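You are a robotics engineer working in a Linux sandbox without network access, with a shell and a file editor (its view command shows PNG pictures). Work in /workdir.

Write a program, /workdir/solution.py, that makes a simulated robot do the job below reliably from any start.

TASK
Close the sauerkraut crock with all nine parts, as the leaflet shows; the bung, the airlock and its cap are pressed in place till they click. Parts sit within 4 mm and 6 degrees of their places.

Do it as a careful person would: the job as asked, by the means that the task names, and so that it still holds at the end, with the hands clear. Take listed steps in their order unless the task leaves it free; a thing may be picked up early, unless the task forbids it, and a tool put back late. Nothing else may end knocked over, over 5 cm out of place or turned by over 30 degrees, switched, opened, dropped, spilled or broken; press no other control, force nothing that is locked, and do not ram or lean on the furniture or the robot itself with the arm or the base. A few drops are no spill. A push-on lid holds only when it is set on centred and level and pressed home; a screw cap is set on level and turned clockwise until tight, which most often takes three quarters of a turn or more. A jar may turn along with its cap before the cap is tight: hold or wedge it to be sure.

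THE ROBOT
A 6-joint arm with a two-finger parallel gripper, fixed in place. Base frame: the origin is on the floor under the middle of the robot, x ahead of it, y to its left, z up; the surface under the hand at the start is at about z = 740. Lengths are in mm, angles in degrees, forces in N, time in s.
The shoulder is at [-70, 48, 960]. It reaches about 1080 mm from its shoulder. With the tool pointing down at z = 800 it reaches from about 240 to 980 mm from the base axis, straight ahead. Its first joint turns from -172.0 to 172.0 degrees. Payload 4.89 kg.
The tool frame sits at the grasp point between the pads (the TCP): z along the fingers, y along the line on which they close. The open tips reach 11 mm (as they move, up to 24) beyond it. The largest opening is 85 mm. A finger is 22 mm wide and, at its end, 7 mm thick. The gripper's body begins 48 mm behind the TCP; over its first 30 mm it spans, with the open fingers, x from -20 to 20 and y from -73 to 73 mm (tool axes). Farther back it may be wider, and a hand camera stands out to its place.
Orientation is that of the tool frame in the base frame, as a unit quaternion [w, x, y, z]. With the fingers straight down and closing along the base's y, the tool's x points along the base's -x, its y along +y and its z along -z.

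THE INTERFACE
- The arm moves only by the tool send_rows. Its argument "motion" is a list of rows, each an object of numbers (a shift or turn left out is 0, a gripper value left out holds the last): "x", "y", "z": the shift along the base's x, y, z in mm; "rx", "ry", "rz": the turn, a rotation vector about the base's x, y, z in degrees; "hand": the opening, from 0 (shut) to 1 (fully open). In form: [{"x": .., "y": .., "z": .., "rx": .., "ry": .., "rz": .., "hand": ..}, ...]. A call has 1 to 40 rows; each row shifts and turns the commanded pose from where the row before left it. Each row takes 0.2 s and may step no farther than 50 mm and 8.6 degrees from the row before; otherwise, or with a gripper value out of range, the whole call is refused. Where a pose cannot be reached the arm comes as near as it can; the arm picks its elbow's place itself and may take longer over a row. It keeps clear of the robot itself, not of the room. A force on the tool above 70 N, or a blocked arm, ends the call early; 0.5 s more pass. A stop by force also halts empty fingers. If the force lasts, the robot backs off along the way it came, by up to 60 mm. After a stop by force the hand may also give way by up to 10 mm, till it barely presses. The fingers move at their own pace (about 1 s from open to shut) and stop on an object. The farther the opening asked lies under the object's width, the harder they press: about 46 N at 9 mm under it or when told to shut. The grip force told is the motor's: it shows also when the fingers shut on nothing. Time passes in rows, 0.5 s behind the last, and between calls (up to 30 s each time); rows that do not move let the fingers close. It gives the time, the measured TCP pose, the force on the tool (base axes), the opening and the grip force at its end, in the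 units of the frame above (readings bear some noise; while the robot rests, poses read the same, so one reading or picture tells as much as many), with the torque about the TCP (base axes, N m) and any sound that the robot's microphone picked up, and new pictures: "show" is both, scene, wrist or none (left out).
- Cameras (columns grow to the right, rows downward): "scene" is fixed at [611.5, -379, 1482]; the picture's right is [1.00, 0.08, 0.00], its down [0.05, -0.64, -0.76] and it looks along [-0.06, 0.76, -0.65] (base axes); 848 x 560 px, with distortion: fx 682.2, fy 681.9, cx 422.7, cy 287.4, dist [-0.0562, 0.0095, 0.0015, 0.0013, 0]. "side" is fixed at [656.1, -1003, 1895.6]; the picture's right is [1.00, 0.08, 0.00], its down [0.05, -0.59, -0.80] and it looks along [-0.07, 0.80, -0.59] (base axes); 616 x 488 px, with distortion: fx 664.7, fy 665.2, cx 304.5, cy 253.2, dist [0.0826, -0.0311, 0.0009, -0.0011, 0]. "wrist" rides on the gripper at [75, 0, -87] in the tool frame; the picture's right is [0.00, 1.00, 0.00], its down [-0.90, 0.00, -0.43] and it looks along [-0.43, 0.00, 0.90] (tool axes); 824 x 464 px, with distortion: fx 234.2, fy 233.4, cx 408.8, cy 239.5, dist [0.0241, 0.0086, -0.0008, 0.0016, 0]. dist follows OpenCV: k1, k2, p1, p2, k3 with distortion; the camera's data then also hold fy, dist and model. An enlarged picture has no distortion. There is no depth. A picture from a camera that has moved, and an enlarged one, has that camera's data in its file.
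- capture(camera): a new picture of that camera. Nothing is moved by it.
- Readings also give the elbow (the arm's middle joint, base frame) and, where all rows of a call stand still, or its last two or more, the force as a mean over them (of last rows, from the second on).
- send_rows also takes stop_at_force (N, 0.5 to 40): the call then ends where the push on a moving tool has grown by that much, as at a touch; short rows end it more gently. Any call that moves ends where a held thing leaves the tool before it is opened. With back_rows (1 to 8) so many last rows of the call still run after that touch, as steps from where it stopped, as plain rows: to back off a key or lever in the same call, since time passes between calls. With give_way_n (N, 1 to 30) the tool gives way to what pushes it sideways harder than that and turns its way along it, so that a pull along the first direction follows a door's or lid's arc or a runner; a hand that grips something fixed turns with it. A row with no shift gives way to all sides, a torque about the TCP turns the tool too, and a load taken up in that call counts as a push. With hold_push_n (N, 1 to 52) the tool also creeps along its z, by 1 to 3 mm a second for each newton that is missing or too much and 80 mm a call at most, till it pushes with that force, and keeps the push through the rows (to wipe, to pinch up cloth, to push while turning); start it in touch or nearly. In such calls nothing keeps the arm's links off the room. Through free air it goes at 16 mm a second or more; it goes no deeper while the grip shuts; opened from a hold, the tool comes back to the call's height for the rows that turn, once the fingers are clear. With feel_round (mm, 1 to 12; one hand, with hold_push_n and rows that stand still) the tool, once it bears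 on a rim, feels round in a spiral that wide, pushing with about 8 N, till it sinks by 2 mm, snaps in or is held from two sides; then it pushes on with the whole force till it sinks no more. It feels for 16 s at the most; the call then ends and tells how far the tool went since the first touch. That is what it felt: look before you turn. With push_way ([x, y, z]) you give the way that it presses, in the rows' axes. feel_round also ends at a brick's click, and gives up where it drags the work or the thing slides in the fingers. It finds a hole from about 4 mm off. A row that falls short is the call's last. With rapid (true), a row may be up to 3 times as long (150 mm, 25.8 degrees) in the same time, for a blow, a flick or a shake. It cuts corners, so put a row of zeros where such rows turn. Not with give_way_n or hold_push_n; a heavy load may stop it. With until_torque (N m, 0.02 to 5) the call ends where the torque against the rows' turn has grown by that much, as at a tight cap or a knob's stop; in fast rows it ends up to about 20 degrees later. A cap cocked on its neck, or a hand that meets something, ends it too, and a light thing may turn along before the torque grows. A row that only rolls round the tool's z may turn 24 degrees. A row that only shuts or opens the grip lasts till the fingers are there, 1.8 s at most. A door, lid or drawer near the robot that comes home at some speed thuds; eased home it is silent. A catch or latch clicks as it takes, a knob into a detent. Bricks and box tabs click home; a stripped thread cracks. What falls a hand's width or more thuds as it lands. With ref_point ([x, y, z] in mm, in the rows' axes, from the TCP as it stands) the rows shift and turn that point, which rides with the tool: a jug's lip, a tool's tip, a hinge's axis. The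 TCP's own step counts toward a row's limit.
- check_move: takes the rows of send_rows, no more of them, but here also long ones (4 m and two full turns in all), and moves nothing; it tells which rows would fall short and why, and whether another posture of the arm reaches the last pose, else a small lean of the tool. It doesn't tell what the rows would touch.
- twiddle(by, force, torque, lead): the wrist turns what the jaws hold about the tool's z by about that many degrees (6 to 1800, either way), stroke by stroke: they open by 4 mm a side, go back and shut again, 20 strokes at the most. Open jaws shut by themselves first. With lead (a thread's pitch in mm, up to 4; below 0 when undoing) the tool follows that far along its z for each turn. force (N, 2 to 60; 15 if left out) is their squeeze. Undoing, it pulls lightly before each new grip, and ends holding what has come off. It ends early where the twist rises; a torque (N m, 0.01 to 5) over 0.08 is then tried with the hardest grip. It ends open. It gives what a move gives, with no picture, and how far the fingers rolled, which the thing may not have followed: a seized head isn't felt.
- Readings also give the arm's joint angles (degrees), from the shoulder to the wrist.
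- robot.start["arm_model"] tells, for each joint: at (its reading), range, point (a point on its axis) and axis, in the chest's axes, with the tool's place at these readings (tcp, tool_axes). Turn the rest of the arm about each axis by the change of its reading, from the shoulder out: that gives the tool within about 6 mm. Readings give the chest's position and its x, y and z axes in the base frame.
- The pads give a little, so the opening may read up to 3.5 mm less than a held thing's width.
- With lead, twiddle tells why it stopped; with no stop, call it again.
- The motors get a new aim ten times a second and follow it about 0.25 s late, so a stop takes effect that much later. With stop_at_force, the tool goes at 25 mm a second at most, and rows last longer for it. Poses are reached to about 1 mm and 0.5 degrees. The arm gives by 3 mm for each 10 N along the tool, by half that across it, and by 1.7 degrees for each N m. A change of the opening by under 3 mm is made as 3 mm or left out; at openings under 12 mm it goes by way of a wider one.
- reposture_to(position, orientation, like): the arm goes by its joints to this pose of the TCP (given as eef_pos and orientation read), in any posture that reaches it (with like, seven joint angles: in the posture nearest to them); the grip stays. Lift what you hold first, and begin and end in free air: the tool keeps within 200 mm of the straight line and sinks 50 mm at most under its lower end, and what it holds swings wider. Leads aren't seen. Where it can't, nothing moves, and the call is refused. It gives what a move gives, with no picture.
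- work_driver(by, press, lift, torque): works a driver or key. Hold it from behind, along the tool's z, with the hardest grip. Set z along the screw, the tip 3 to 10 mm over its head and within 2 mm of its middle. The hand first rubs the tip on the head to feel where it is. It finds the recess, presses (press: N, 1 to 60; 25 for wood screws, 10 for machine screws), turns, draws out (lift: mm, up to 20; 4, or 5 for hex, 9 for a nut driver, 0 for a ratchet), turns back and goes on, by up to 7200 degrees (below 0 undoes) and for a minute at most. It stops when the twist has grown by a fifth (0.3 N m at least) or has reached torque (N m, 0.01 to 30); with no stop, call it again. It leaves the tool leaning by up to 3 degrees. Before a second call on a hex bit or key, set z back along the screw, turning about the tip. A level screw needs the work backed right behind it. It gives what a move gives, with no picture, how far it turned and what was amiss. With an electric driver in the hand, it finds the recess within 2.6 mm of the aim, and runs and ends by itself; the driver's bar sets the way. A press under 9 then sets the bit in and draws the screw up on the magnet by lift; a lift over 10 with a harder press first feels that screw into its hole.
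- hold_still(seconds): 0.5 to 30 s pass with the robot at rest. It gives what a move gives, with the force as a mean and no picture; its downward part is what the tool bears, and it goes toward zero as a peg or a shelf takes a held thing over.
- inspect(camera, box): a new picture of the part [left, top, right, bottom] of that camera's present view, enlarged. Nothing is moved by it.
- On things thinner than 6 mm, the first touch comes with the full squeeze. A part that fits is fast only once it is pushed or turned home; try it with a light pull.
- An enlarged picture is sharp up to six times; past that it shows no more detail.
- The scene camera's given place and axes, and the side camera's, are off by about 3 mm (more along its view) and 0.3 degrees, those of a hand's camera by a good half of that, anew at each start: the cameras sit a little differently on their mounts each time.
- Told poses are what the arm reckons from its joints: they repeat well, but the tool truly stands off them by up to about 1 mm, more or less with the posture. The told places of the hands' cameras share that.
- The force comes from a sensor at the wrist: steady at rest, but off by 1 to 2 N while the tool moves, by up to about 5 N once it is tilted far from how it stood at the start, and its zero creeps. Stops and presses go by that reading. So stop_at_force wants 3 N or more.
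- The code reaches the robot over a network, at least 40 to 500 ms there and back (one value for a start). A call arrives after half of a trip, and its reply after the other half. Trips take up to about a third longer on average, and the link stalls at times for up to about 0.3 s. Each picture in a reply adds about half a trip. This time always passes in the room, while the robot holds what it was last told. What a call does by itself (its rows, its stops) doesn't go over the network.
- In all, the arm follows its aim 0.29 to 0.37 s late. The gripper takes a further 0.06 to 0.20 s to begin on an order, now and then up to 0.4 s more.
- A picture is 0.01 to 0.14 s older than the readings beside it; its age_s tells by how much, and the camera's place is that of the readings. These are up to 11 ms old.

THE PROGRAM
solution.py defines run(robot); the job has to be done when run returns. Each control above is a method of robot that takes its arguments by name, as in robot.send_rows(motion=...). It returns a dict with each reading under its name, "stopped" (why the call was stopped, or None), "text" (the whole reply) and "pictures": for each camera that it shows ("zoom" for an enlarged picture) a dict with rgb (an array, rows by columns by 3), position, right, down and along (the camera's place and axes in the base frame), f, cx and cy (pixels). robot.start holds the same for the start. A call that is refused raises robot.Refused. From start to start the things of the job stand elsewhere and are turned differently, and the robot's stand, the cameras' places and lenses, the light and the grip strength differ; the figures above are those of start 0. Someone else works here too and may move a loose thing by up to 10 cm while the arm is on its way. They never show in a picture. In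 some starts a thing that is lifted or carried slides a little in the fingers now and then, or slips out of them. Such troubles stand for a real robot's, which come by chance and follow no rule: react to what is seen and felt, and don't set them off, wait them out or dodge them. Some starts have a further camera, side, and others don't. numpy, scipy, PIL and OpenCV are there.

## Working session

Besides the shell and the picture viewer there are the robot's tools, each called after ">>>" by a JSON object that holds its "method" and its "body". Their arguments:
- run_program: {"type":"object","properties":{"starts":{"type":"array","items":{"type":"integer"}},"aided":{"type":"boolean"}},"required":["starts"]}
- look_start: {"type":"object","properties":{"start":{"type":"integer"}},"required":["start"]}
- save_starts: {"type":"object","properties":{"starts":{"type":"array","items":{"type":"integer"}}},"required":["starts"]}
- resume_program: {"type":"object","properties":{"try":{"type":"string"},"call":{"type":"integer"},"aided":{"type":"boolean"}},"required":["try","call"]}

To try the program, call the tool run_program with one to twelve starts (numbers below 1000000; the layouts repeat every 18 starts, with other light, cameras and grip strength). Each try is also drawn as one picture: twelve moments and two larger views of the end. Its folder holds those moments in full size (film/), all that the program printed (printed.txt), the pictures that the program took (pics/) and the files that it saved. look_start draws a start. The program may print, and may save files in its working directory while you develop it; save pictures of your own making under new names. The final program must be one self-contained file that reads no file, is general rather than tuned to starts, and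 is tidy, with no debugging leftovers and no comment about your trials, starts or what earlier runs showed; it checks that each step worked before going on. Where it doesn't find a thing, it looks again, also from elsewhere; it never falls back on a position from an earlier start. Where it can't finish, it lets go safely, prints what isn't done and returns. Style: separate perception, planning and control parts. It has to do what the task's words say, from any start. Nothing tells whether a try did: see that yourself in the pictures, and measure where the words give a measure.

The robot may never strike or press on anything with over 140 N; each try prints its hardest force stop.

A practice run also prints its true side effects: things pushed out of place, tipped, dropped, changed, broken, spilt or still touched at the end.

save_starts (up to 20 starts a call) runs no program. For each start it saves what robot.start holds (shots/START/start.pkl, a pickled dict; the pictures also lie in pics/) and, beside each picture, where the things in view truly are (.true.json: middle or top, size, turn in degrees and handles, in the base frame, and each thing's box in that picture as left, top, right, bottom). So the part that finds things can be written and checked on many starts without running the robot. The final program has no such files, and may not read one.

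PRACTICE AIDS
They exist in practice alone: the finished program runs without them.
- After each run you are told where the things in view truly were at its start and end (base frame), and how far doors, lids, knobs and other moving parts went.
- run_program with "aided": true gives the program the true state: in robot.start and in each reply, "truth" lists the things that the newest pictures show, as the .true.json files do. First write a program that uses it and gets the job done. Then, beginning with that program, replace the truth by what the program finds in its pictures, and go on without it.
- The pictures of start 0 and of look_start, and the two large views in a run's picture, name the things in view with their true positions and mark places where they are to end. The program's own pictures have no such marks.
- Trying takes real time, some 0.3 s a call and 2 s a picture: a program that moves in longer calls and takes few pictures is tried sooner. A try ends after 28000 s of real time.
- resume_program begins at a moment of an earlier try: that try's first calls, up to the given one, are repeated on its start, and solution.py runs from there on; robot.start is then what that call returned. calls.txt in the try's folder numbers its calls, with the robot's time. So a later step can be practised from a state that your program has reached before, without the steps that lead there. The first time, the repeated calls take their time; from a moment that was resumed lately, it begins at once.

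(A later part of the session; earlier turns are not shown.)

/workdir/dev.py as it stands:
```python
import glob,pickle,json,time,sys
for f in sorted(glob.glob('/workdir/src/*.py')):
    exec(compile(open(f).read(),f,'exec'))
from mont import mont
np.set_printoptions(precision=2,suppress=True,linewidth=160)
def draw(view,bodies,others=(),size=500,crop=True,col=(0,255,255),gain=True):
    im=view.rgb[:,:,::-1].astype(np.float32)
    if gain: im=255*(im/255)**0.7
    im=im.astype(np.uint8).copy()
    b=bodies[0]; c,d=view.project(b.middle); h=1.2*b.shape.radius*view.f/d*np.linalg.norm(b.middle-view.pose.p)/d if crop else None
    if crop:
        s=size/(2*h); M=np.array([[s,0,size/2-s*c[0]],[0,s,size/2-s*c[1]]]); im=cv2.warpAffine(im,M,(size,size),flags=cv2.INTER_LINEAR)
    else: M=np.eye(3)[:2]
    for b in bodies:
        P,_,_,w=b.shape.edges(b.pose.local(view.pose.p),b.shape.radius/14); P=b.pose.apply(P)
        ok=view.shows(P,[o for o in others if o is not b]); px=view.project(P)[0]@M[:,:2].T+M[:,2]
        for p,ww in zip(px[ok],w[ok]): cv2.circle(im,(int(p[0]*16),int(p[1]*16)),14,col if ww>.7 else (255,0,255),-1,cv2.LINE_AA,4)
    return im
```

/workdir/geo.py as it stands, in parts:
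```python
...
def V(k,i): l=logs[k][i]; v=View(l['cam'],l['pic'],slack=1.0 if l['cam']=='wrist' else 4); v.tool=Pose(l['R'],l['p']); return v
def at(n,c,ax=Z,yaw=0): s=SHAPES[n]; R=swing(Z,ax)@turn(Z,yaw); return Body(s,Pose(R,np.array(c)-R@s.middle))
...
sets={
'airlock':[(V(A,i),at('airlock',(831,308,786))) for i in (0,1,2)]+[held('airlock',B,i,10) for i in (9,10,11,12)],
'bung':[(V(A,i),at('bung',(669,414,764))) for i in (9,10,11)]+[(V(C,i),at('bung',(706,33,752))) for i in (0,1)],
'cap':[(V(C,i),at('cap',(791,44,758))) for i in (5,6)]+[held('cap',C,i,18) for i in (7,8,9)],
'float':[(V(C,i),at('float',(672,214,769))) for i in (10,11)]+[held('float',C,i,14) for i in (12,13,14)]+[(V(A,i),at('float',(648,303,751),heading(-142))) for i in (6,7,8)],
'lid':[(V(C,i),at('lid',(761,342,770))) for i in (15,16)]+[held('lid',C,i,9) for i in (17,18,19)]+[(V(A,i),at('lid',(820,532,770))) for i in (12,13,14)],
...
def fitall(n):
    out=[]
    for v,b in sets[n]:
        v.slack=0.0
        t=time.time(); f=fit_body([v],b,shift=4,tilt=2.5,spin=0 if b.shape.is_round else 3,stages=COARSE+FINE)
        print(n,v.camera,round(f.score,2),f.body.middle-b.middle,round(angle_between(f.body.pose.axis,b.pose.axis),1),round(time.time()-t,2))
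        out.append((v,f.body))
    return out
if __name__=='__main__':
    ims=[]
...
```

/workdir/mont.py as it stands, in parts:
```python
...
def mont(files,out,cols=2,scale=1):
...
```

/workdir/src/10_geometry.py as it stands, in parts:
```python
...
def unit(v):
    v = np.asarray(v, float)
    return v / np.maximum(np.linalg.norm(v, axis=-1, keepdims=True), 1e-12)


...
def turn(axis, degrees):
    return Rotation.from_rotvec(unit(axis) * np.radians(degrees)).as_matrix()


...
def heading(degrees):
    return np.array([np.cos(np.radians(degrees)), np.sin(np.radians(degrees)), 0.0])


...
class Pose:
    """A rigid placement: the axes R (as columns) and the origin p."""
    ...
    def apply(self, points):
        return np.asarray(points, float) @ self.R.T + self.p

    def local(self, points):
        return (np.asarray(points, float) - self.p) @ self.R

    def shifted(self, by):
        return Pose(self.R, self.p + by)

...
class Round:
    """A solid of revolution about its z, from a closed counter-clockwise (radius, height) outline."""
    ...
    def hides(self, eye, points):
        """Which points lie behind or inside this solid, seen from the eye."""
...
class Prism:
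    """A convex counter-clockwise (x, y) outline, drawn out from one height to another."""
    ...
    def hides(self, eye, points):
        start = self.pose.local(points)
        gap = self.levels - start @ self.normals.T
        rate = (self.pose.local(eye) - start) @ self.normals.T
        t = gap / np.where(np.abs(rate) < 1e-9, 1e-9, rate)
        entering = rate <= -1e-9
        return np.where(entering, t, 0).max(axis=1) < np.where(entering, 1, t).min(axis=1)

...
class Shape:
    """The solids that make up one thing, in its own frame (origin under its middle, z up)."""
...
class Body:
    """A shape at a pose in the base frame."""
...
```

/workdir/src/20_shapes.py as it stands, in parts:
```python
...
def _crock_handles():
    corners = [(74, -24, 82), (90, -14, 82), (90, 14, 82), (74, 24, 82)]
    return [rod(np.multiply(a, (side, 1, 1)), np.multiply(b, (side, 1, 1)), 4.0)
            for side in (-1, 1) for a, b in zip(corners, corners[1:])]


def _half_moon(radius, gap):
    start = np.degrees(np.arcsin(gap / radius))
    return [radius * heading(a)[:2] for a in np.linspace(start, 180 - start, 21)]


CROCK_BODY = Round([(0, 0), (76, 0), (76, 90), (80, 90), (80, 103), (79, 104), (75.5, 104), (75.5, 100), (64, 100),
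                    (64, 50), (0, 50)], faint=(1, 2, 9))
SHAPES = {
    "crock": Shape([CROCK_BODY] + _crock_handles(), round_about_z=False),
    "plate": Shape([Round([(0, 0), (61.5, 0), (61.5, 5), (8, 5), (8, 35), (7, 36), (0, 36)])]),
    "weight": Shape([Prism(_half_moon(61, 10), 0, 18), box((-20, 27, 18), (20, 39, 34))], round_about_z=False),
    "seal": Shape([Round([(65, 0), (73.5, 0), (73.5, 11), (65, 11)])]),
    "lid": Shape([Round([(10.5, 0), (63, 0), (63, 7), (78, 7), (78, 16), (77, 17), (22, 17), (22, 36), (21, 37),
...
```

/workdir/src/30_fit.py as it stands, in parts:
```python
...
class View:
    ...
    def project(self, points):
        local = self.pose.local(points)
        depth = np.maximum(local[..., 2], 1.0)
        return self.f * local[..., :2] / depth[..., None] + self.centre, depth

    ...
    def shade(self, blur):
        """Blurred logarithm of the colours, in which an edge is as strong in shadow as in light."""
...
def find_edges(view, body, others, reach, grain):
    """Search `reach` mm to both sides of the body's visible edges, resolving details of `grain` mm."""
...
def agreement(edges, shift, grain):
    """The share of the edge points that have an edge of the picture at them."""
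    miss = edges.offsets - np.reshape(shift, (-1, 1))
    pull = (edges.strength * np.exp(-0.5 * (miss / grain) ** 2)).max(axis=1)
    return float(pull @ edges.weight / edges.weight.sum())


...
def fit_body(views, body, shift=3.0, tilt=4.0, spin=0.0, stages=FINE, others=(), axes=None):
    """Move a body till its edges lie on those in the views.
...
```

View /workdir/v/a.png

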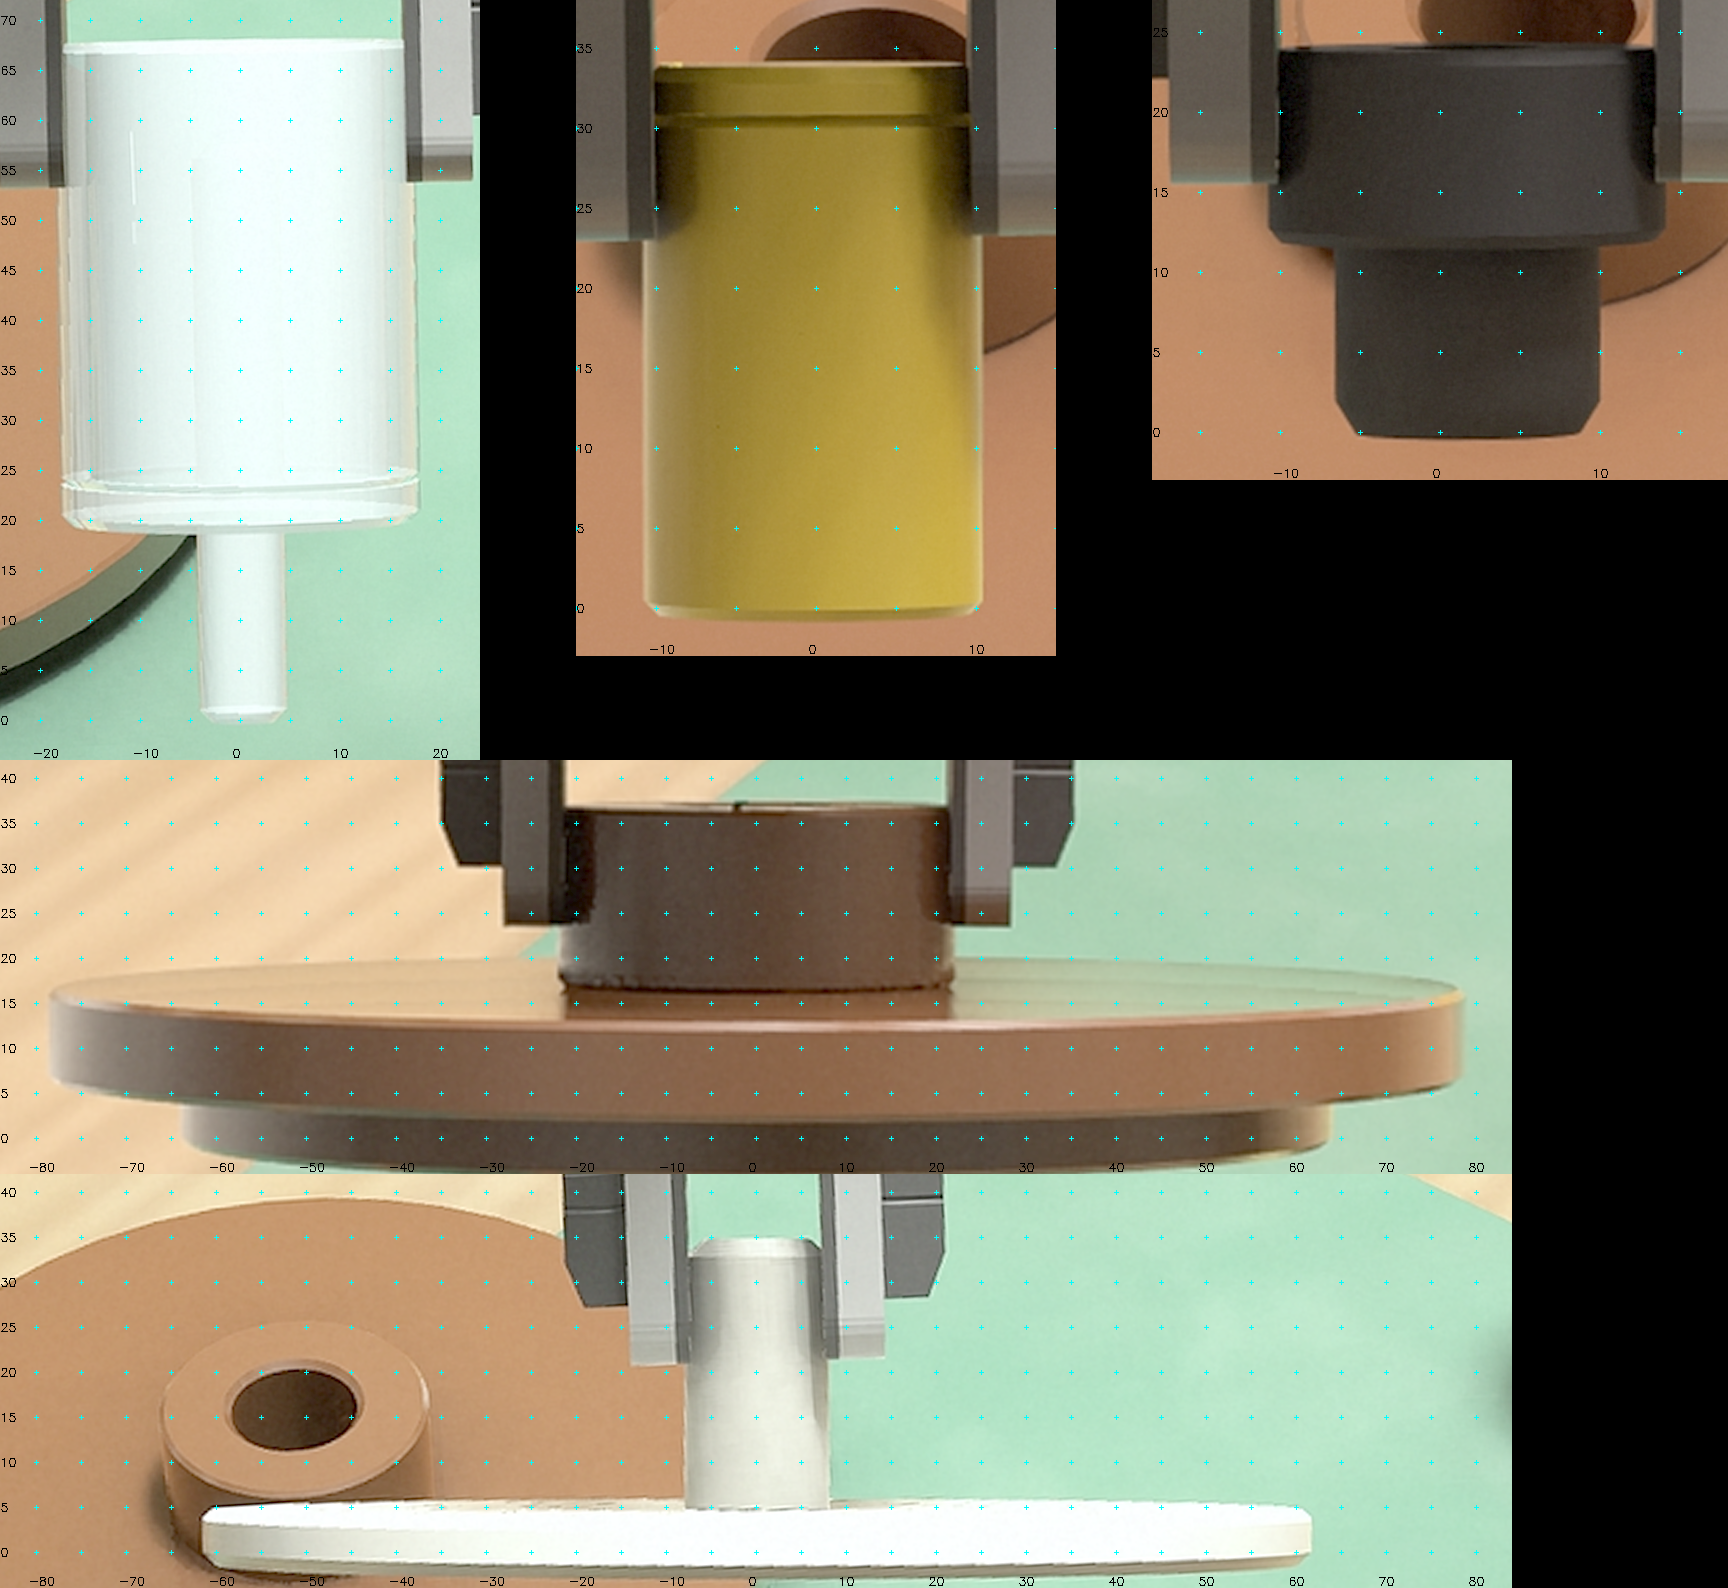

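```bash
cd /workdir; python3 - <<'E'
s=open('src/20_shapes.py').read()
i=s.index('    "plate"'); 
s=s[:i]+'''    "plate": Shape([Round([(0, 0), (60.3, 0), (61.5, 1.2), (61.5, 4.8), (60.3, 6), (8, 6), (8, 34), (6, 36), (0, 36)])]),
    "weight": Shape([Prism(_half_moon(61, 10), 0, 18), box((-20, 27, 18), (20, 39, 34))], round_about_z=False),
    "seal": Shape([Round([(65, 0), (73.5, 0), (73.5, 11), (65, 11)])]),
    "lid": Shape([Round([(10.5, 0), (63.5, 0), (63.5, 7), (77.2, 7), (78, 7.8), (78, 16.2), (77.2, 17), (22, 17),
                         (22, 36.2), (21.2, 37), (12, 37), (10.5, 35.5)])]),
    "bung": Shape([Round([(4.8, 0), (8.3, 0), (10, 1.8), (10, 12), (14.2, 12), (15, 12.8), (15, 23.2), (14.2, 24),
                          (6, 24), (4.8, 22.8)])]),
    "airlock": Shape([Round([(0, 0), (3.2, 0), (4.2, 1), (4.2, 20), (17.2, 20), (18, 20.8), (18, 68), (15, 68),
                             (15, 24), (4, 24), (4, 55), (0, 55)])]),
    "float": Shape([Round([(7.5, 0), (9.8, 0), (10.5, 0.7), (10.5, 30.7), (10.5, 33.3), (9.8, 34), (0, 34), (0, 31),
                           (7.5, 31)])]),
    "cap": Shape([Round([(18.5, 0), (21, 0), (21.5, 0.5), (21.5, 7.8), (21.5, 11.2), (20.7, 12), (0, 12), (0, 8),
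                         (18.5, 8)])]),
}


'''
open('src/20_shapes.py','w').write(s)
E
cat > geo3.py <<'E'
from geo import *
import io,contextlib
def hough(n,r0,r1,z0,z1,s):
    with contextlib.redirect_stdout(io.StringIO()): F=fitall(n)
    rs=np.arange(r0,r1,0.1); zs=np.arange(z1,z0,-0.1)
    acc=np.zeros((len(zs),len(rs))); cnt=acc+20
    for v,b in F:
        sh,_=v.shade(1.0); eye=b.pose.local(v.pose.p)
        for a in np.arange(0,360,4):
            e=heading(a); P=rs[None,:,None]*e+zs[:,None,None]*Z
            # visibility on a coarse grid, ignoring what is within 2.5 mm
            Pc=P[::10,::10].reshape(-1,3); vis=~b.shape.hides(eye,Pc+unit(eye-Pc)*4)
            vis=cv2.resize(vis.reshape(P[::10,::10].shape[:2]).astype(np.float32),(len(rs),len(zs)))
            W=b.pose.apply(P); px,d=v.project(W); t=unit(v.project(W+b.pose.R@np.cross(Z,e))[0]-px); nn=np.stack([-t[...,1],t[...,0]],-1)
            g=[cv2.remap(sh,*(px+k*nn).astype(np.float32).transpose(2,0,1),cv2.INTER_LINEAR,borderMode=cv2.BORDER_REPLICATE) for k in (-.8,.8)]
            g=np.linalg.norm(g[0]-g[1],axis=2); acc+=vis*g/(g+.12); cnt+=vis
    m=acc/cnt; m=m/m.max(); im=cv2.resize((255*m**1.5).astype(np.uint8),None,fx=s/10,fy=s/10); im=cv2.cvtColor(im,cv2.COLOR_GRAY2BGR)
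    o=SHAPES[n].solids[0].outline; cv2.polylines(im,[np.c_[(o[:,0]-r0)*s,(z1-o[:,1])*s].round().astype(np.int32)],True,(0,0,255),1)
    for r in range(int(r0)+1,int(r1),2): cv2.putText(im,str(r),(int((r-r0)*s)-6,im.shape[0]-3),0,.35,(0,255,255))
    for z in range(int(z0)+1,int(z1),2): cv2.putText(im,str(z),(0,int((z1-z)*s)+3),0,.35,(0,255,255))
    pk=(m==ndimage.maximum_filter(m,9))&(m>.6); print(n,sorted([(round(float(rs[j]),1),round(float(zs[i]),1),round(float(m[i,j]),2)) for i,j in zip(*np.nonzero(pk))],key=lambda t:-t[2])[:12])
    return im
if __name__=='__main__':
    mont([hough('crock',58,86,84,108,16),hough('seal',58,80,-4,15,18),hough('lid',6,26,24,40,20),hough('bung',1,19,8,27,20),hough('cap',14,25,-3,15,20),hough('airlock',0,22,50,72,18)],'v/a.png',3)
E
python3 geo3.py; python3 - <<'E'
import sys; sys.argv=['']
from geo import *
ims=[]
for n,idx in (('crock',(2,3,5,6)),('weight',(0,1,3,4))):
    F=fitall(n); ims+=[draw(F[i][0],[F[i][1]],size=440) for i in idx]
mont(ims,'v/b.png',4)
E
```

```text
crock [(80.0, 103.0, 1.0), (76.5, 98.0, 0.97), (74.8, 99.6, 0.96), (77.5, 99.4, 0.96), (79.1, 104.1, 0.95), (74.4, 103.2, 0.95), (75.1, 102.4, 0.95), (73.9, 101.3, 0.93), (64.1, 99.1, 0.89), (80.0, 90.2, 0.88), (64.5, 100.7, 0.84), (65.1, 100.0, 0.84)]
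seal [(65.4, 10.0, 1.0), (64.9, 3.1, 0.96), (73.9, 10.0, 0.91), (73.7, 0.4, 0.76), (66.5, 11.7, 0.7), (67.6, 6.5, 0.7), (72.6, 6.5, 0.64)]
lid [(10.3, 36.1, 1.0), (11.5, 37.3, 0.88), (22.0, 36.5, 0.79), (21.1, 37.0, 0.76), (11.4, 32.6, 0.72), (12.4, 32.5, 0.71), (13.5, 32.5, 0.64), (6.4, 24.4, 0.63)]
bung [(4.6, 22.9, 1.0), (15.0, 23.2, 0.88), (5.9, 24.0, 0.78), (14.2, 24.1, 0.72), (15.0, 12.7, 0.7)]
cap [(18.5, 0.0, 1.0), (20.6, 12.0, 0.92), (21.6, 11.1, 0.91), (21.5, 0.6, 0.9), (21.7, 7.3, 0.89), (19.5, -0.5, 0.69)]
airlock [(18.0, 67.9, 1.0), (14.9, 67.9, 0.93), (4.4, 56.9, 0.78)]
crock wrist 0.53 [-0.93  0.45  1.7 ] 0.3 0.07
crock wrist 0.55 [0.42 0.98 1.37] 0.3 0.06
crock scene 0.5 [ 3.39  1.66 -1.13] 0.1 0.08
crock wrist 0.67 [ 2.44 -0.42 -2.14] 0.2 0.06
crock wrist 0.65 [ 0.98  2.46 -1.81] 0.3 0.07
crock wrist 0.61 [-1.88  1.15 -1.92] 0.3 0.07
crock scene 0.58 [-5.66 -1.36 -3.44] 0.2 0.08
weight wrist 0.7 [ 2.13 -0.75 -8.06] 2.6 0.04
weight scene 0.42 [-1.91 -2.42 -9.34] 0.7 0.06
weight wrist 0.63 [-0.19  2.53 -5.  ] 3.0 0.04
weight wrist 0.7 [ 1.34  1.53 -1.92] 1.1 0.05
weight scene 0.44 [2.27 1.09 3.59] 1.5 0.06
```

View /workdir/v/a.png

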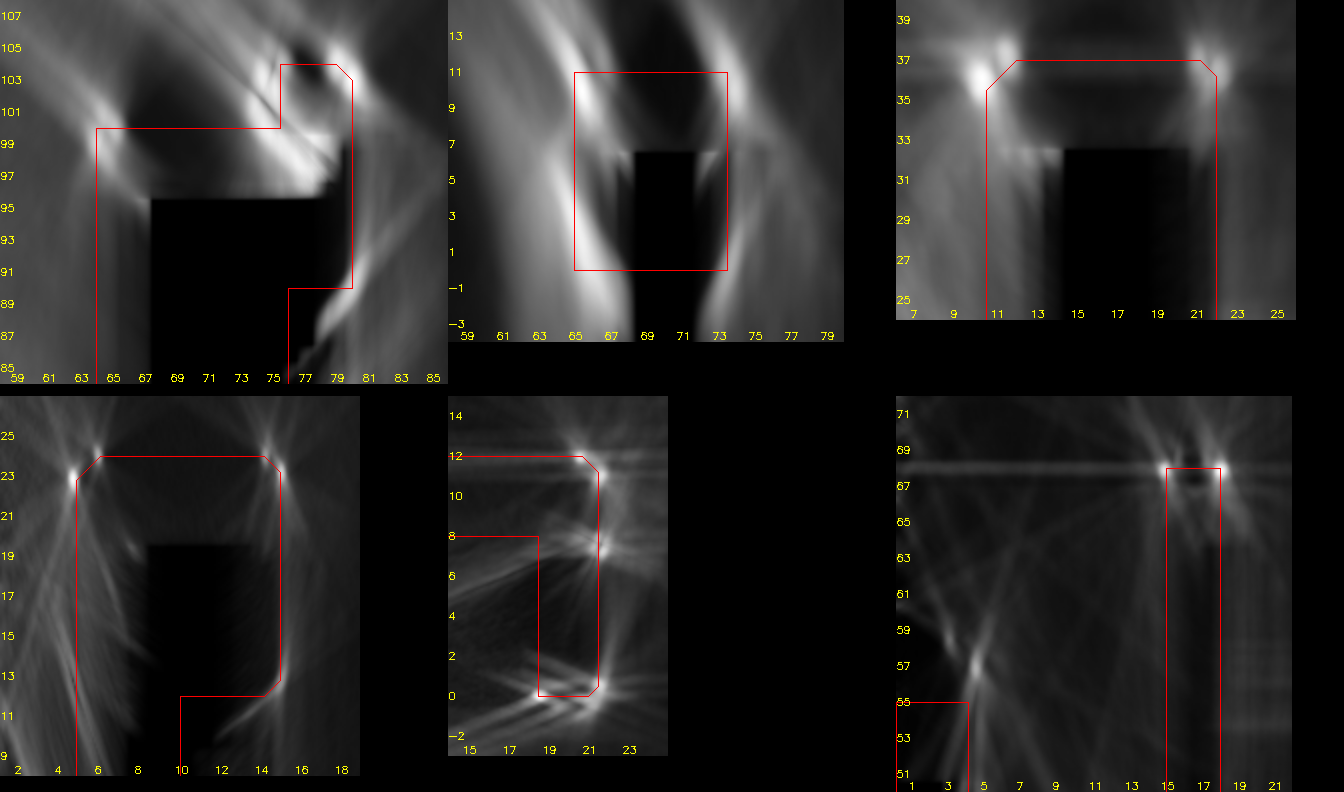

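View /workdir/v/b.png

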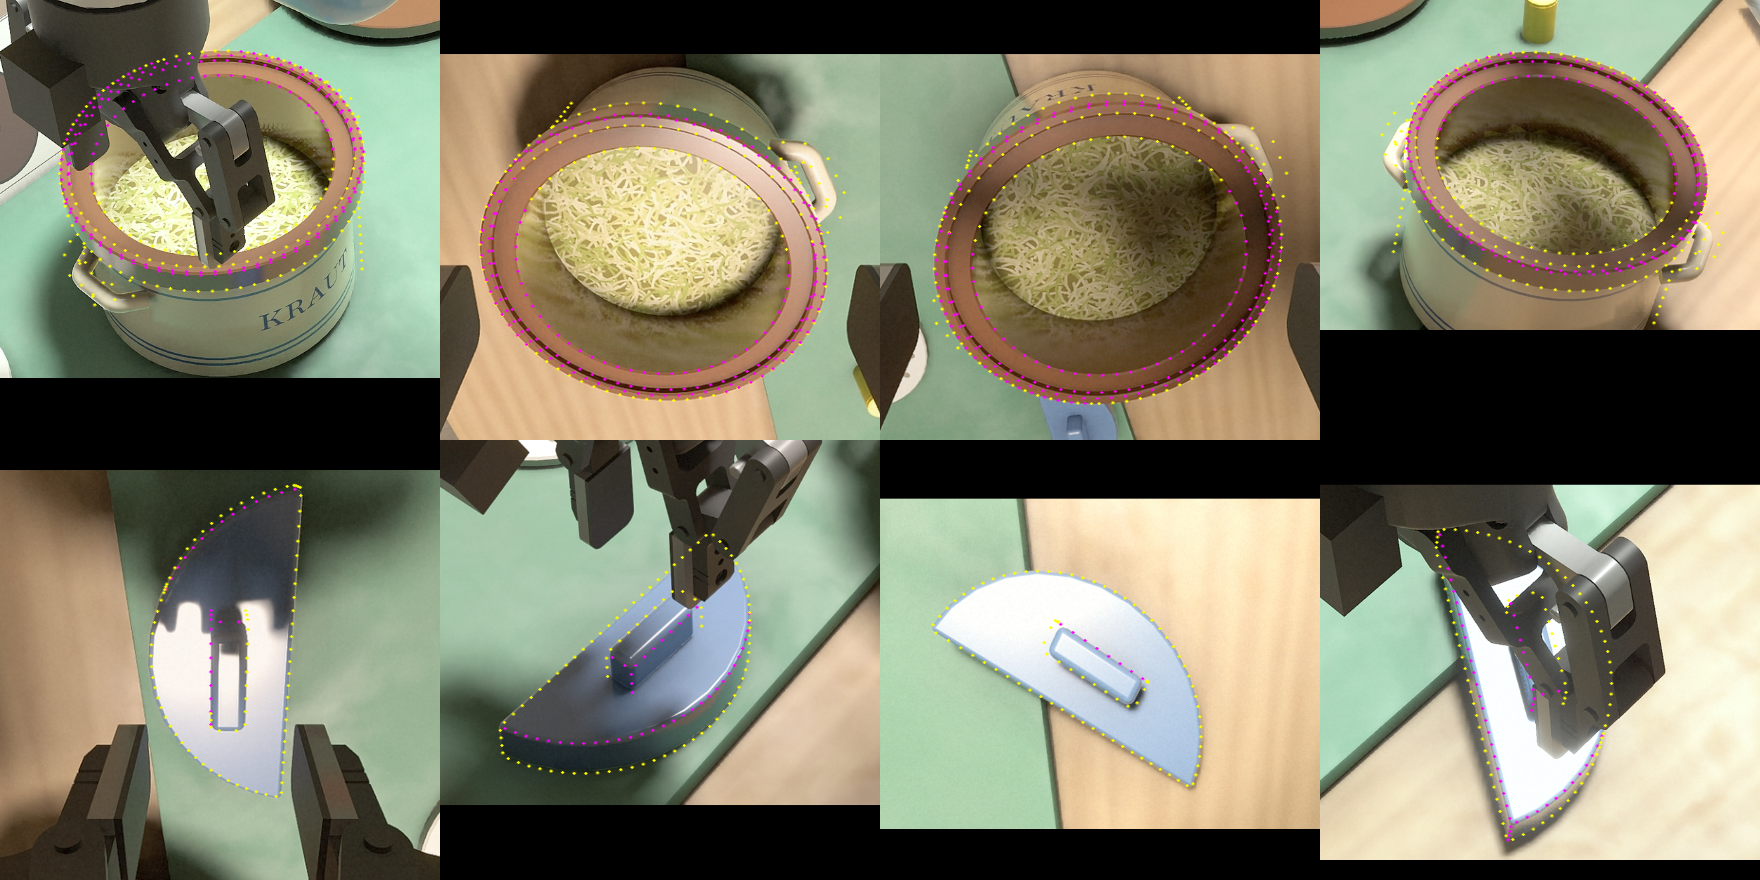

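```bash
cd /workdir; cat > geo4.py <<'E'
from geo import *
import io,contextlib
def crock(p):
    corners=[(p['hx0'],-p['hy0'],p['hz']),(p['hx1'],-p['hy1'],p['hz']),(p['hx1'],p['hy1'],p['hz']),(p['hx0'],p['hy0'],p['hz'])]
    H=[rod(np.multiply(a,(s,1,1)),np.multiply(b,(s,1,1)),p['hr']) for s in(-1,1) for a,b in zip(corners,corners[1:])]
    return Shape([Round([(0,0),(p['rb'],0),(p['rb'],p['zc']),(80,p['zc']),(80,103.2),(79.2,104),(p['rl']+.8,104),(p['rl'],103.2),(p['rl'],p['zl']),(p['ri']+.8,p['zl']),(p['ri'],p['zl']-.8),(p['ri'],p['zk']),(0,p['zk'])],faint=(2,))]+H,False)
def weight(p):
    return Shape([Prism(_half_moon(p['r'],p['g']),p['z0'],p['z1']),box((-p['hx'],p['y0'],p['z1']),(p['hx'],p['y1'],p['z2']))],False)
def opt(n,make,p,F,steps=(2,1,.5,.25),fixed=()):
    def score(p,g):
        s=make(p); t=0
        for v,b in F:
            e=find_edges(v,Body(s,b.pose),(),2.5*g+1,g*.6); t+=agreement(e,0,g)
        return t/len(F)
    for st in steps:
        g=max(.35,st*.6)
        for it in range(2):
            for k in p:
                if k in fixed: continue
                c=[(score({**p,k:p[k]+d*st},g),-abs(d),d) for d in(-2,-1,0,1,2)]; p[k]+=max(c)[2]*st
            s=make(p); F=[(v,fit_body([v],Body(s,b.pose),shift=.7,tilt=.5,spin=.7).body) for v,b in F]
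        print(st,round(score(p,.35),3),p)
    return F
with contextlib.redirect_stdout(io.StringIO()): F=fitall('crock')
F=opt('crock',crock,dict(hx0=73,hy0=24,hx1=90,hy1=14,hz=76,hr=4,rb=73,zc=90,rl=74.5,zl=100,ri=64,zk=52),F,steps=(1.5,1,.5,.25))
ims=[draw(F[i][0],[F[i][1]],size=400) for i in (2,3,6)]
# weight: poses from truth with the cameras' offsets seen on the other parts
p=dict(r=61,g=10,z0=0,z1=18,hx=19,y0=27,y1=39,z2=33.5)
F=[]
for (v,b),d in zip(sets['weight'],[(1.2,2,-2.3),(-5,-2,-5),(-.8,.4,1.3),(.4,.5,1.3),(3.4,1.6,-1)]):
    v.slack=1.5; F.append((v,fit_body([v],b.at(b.pose.shifted(d)),shift=.8,tilt=.3 if len(F)<2 else 2,spin=2,stages=COARSE[1:]+FINE).body))
for i in (22,23,24):
    v=V(C,i); v.slack=0; b=Body(SHAPES['weight'],v.tool@Pose(turn(X,180)@turn(Z,0),(0,35.5,46)))
    c=[fit_body([v],Body(b.shape,v.tool@Pose(turn(Z,a))@Pose(turn(X,180),(0,33,46)).shifted(np.zeros(3))).at((v.tool@Pose(turn(Z,a))@Pose(turn(X,180),(0,33,46))).shifted((1.2,1,-2.3) if i==22 else (-3,-2.5,-4))),shift=1.5,tilt=1,spin=1,stages=COARSE[1:]+FINE) for a in(0,180)]
    F.append((v,max(c,key=lambda f:f.score).body))
for v,b in F: v.slack=0
F=opt('weight',weight,p,F,steps=(1,.5,.25))
ims+=[draw(F[i][0],[F[i][1]],size=400) for i in (0,1,5,6,7)]
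mont(ims,'v/a.png',4)
E
python3 geo4.py
```

```text
1.5 0.696 {'hx0': 77.5, 'hy0': 21.0, 'hx1': 85.5, 'hy1': 12.5, 'hz': 71.5, 'hr': 4.0, 'rb': 71.5, 'zc': 90.0, 'rl': 74.5, 'zl': 100.0, 'ri': 64.0, 'zk': 55.0}
1 0.699 {'hx0': 76.5, 'hy0': 21.0, 'hx1': 85.5, 'hy1': 14.5, 'hz': 70.5, 'hr': 5.0, 'rb': 71.5, 'zc': 90.0, 'rl': 74.5, 'zl': 100.0, 'ri': 64.0, 'zk': 55.0}
0.5 0.699 {'hx0': 75.0, 'hy0': 21.5, 'hx1': 85.5, 'hy1': 15.0, 'hz': 70.5, 'hr': 5.0, 'rb': 71.5, 'zc': 90.0, 'rl': 74.5, 'zl': 100.0, 'ri': 64.0, 'zk': 55.0}
0.25 0.713 {'hx0': 74.5, 'hy0': 21.5, 'hx1': 85.5, 'hy1': 14.75, 'hz': 70.5, 'hr': 5.0, 'rb': 71.25, 'zc': 90.25, 'rl': 74.5, 'zl': 100.25, 'ri': 64.0, 'zk': 55.25}Traceback (most recent call last):
  File "/workdir/geo4.py", line 37, in <module>
    F=opt('weight',weight,p,F,steps=(1,.5,.25))
  File "/workdir/geo4.py", line 20, in opt
    c=[(score({**p,k:p[k]+d*st},g),-abs(d),d) for d in(-2,-1,0,1,2)]; p[k]+=max(c)[2]*st
        ~~~~~^^^^^^^^^^^^^^^^^^^^^
  File "/workdir/geo4.py", line 11, in score
    s=make(p); t=0
  File "/workdir/geo4.py", line 8, in weight
    return Shape([Prism(_half_moon(p['r'],p['g']),p['z0'],p['z1']),box((-p['hx'],p['y0'],p['z1']),(p['hx'],p['y1'],p['z2']))],False)
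                        ^^^^^^^^^^
NameError: name '_half_moon' is not defined
```

View /workdir/v/a.png

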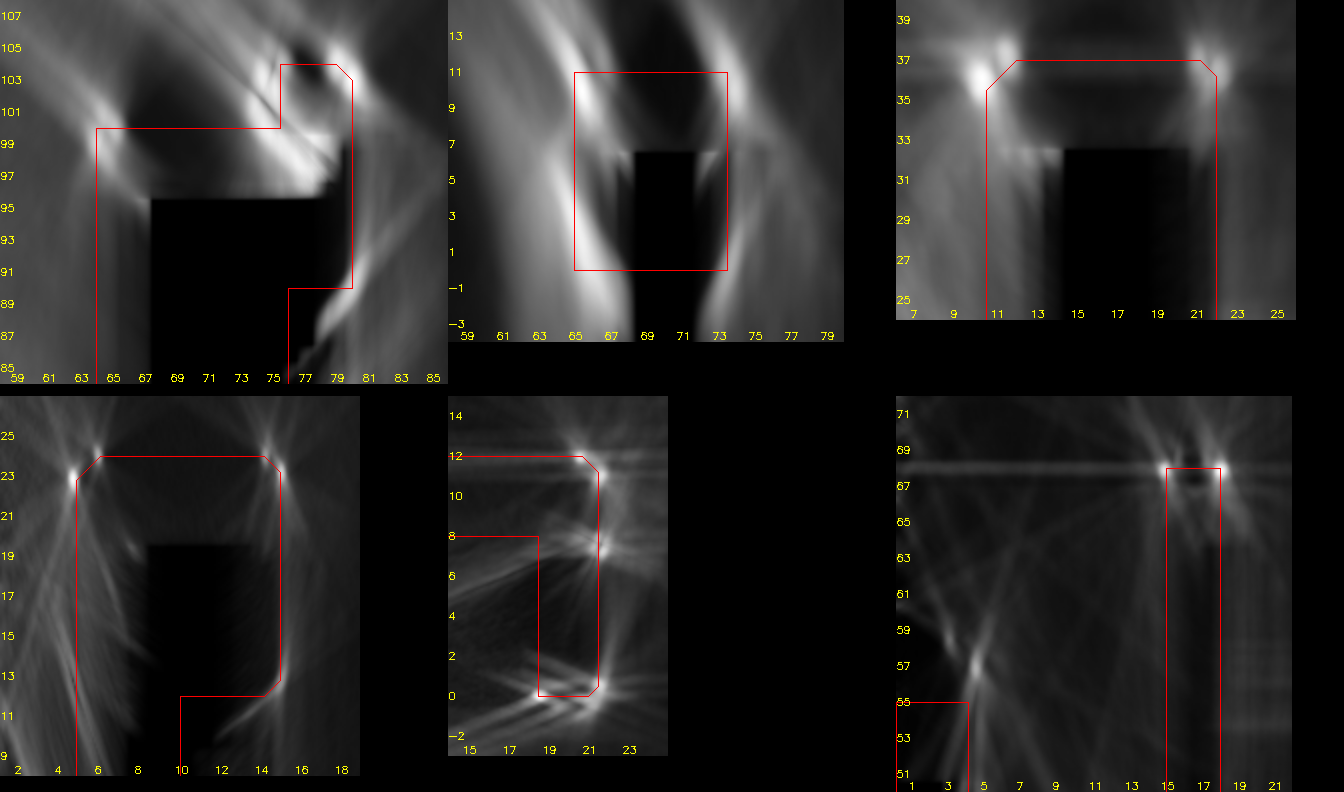

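```bash
cd /workdir; sed -i 's/^import io,contextlib/import io,contextlib\nfrom dev import _half_moon/' geo4.py; python3 geo4.py | tail -3
```

```text
1 0.63 {'r': 61, 'g': 10, 'z0': 0, 'z1': 18, 'hx': 17, 'y0': 27, 'y1': 38, 'z2': 33.5}
0.5 0.641 {'r': 61.0, 'g': 10.0, 'z0': 0.0, 'z1': 18.0, 'hx': 17.5, 'y0': 27.0, 'y1': 38.5, 'z2': 34.0}
0.25 0.648 {'r': 61.0, 'g': 10.0, 'z0': 0.25, 'z1': 18.0, 'hx': 17.5, 'y0': 27.0, 'y1': 38.75, 'z2': 34.0}
```

View /workdir/v/a.png

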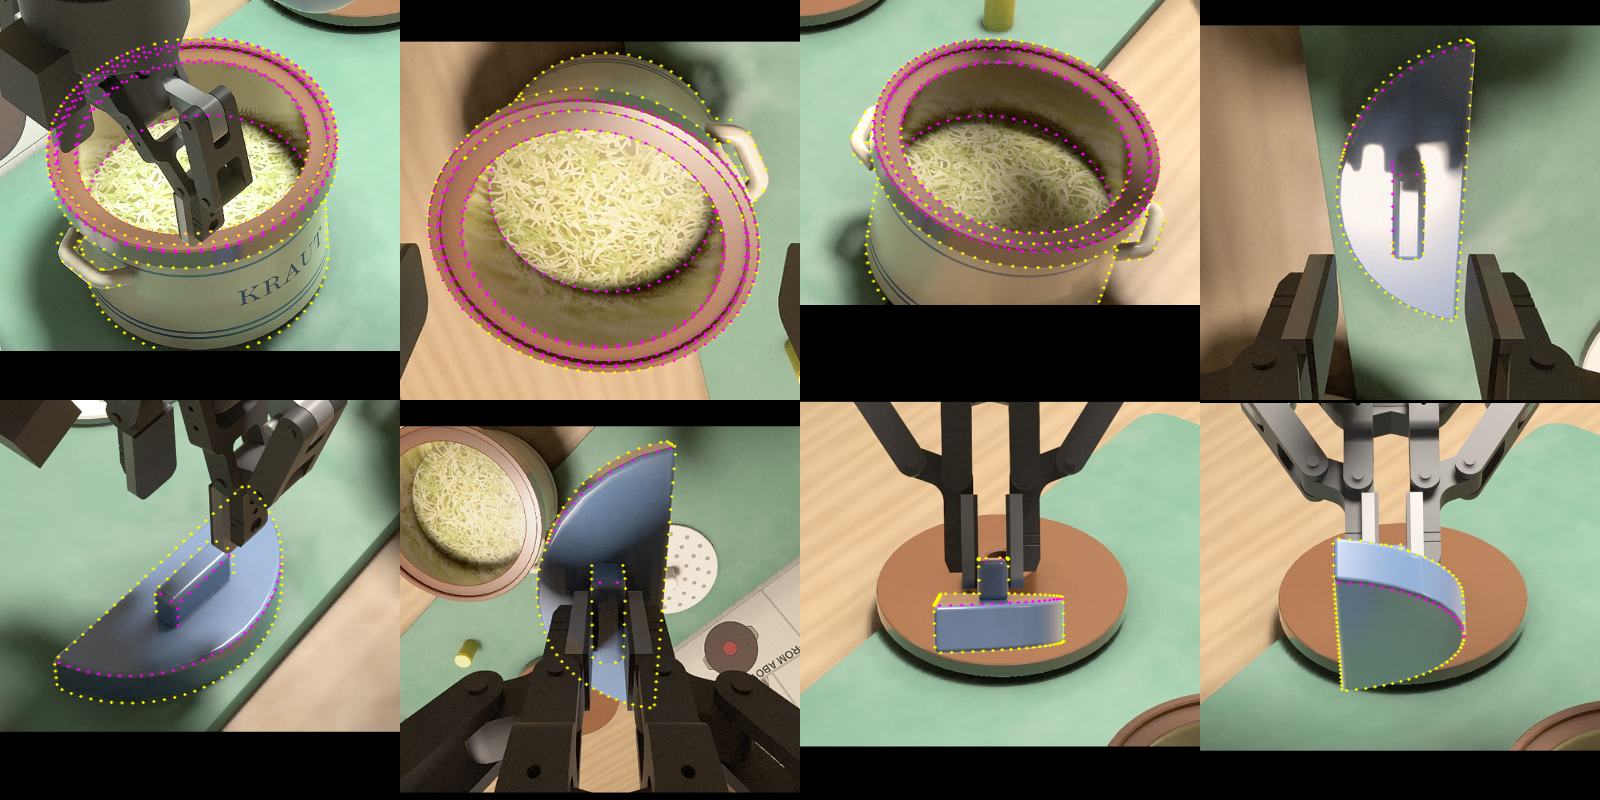

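```bash
cd /workdir; python3 - <<'E'
s=open('src/20_shapes.py').read()
s=s.replace("[(74, -24, 82), (90, -14, 82), (90, 14, 82), (74, 24, 82)]","[(72, -22.5, 70.5), (85.5, -15, 70.5), (85.5, 15, 70.5), (72, 22.5, 70.5)]").replace("(side, 1, 1)), 4.0)","(side, 1, 1)), 4.8)")
i=s.index("CROCK_BODY = "); j=s.index("SHAPES = ")
s=s[:i]+'''CROCK_BODY = Round([(0, 0), (71.3, 0), (71.3, 90), (80, 90), (80, 103.2), (79.2, 104), (75.3, 104), (74.5, 103.2),
                    (74.5, 100), (64.8, 100), (64, 99.2), (64, 52), (0, 52)], faint=(1, 2, 11))
'''+s[j:]
s=s.replace("box((-20, 27, 18), (20, 39, 34))","box((-17.7, 27, 18), (17.7, 39, 34))")
s=s.replace("[(65, 0), (73.5, 0), (73.5, 11), (65, 11)]","[(65.3, 0.3), (73.5, 0.3), (73.5, 10.2), (72.7, 11), (66.1, 11), (65.3, 10.2)]")
s=s.replace("(10.5, 0), (63.5, 0)","(10.4, 0), (63.5, 0)").replace("(12, 37), (10.5, 35.5)","(11.5, 37), (10.4, 35.9)")
s=s.replace("(4.8, 0), (8.3, 0)","(4.7, 0), (8.3, 0)").replace("(6, 24), (4.8, 22.8)","(5.9, 24), (4.7, 22.8)")
s=s.replace("(15, 24), (4, 24), (4, 55), (0, 55)","(15, 24), (4.4, 24), (4.4, 57), (3.2, 58.2), (0, 58.2)")
s=s.replace("(21.5, 7.8)","(21.5, 7.5)").replace("(0, 8),\n                         (18.5, 8)","(0, 7.5),\n                         (18.5, 7.5)")
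open('src/20_shapes.py','w').write(s)
E
cat > geo5.py <<'E'
from geo import *
def grid(v,ax,w,z0,z1,s=3):
    xs=np.arange(-w,w,1/s); zs=np.arange(z0,z1,1/s)
    P=v.tool.apply(xs[None,:,None]*ax+zs[:,None,None]*Z)+np.array([3.6,1.2,-1])
    px=v.project(P)[0].astype(np.float32)
    im=cv2.remap(v.rgb[:,:,::-1],px[...,0],px[...,1],cv2.INTER_CUBIC); im=(255*(im/255.)**.5).astype(np.uint8)
    for x in range(-w,w+1,10):
        for z in range(z0,z1,10): cv2.drawMarker(im,((x+w)*s,(z-z0)*s),(255,255,0),cv2.MARKER_CROSS,5)
        if x%20==0: cv2.putText(im,str(x),((x+w)*s-8,im.shape[0]-3),0,.35,(0,0,0))
    for z in range(z0,z1,10): cv2.putText(im,str(z),(0,(z-z0)*s+4),0,.35,(0,0,255))
    return im
mont([grid(V(B,0),Y,80,-200,40),grid(V(B,2),X,110,-200,40),grid(V(B,3),Y,80,-200,40)],'v/a.png',3)
E
python3 geo5.py
```

```text
(no output)
```

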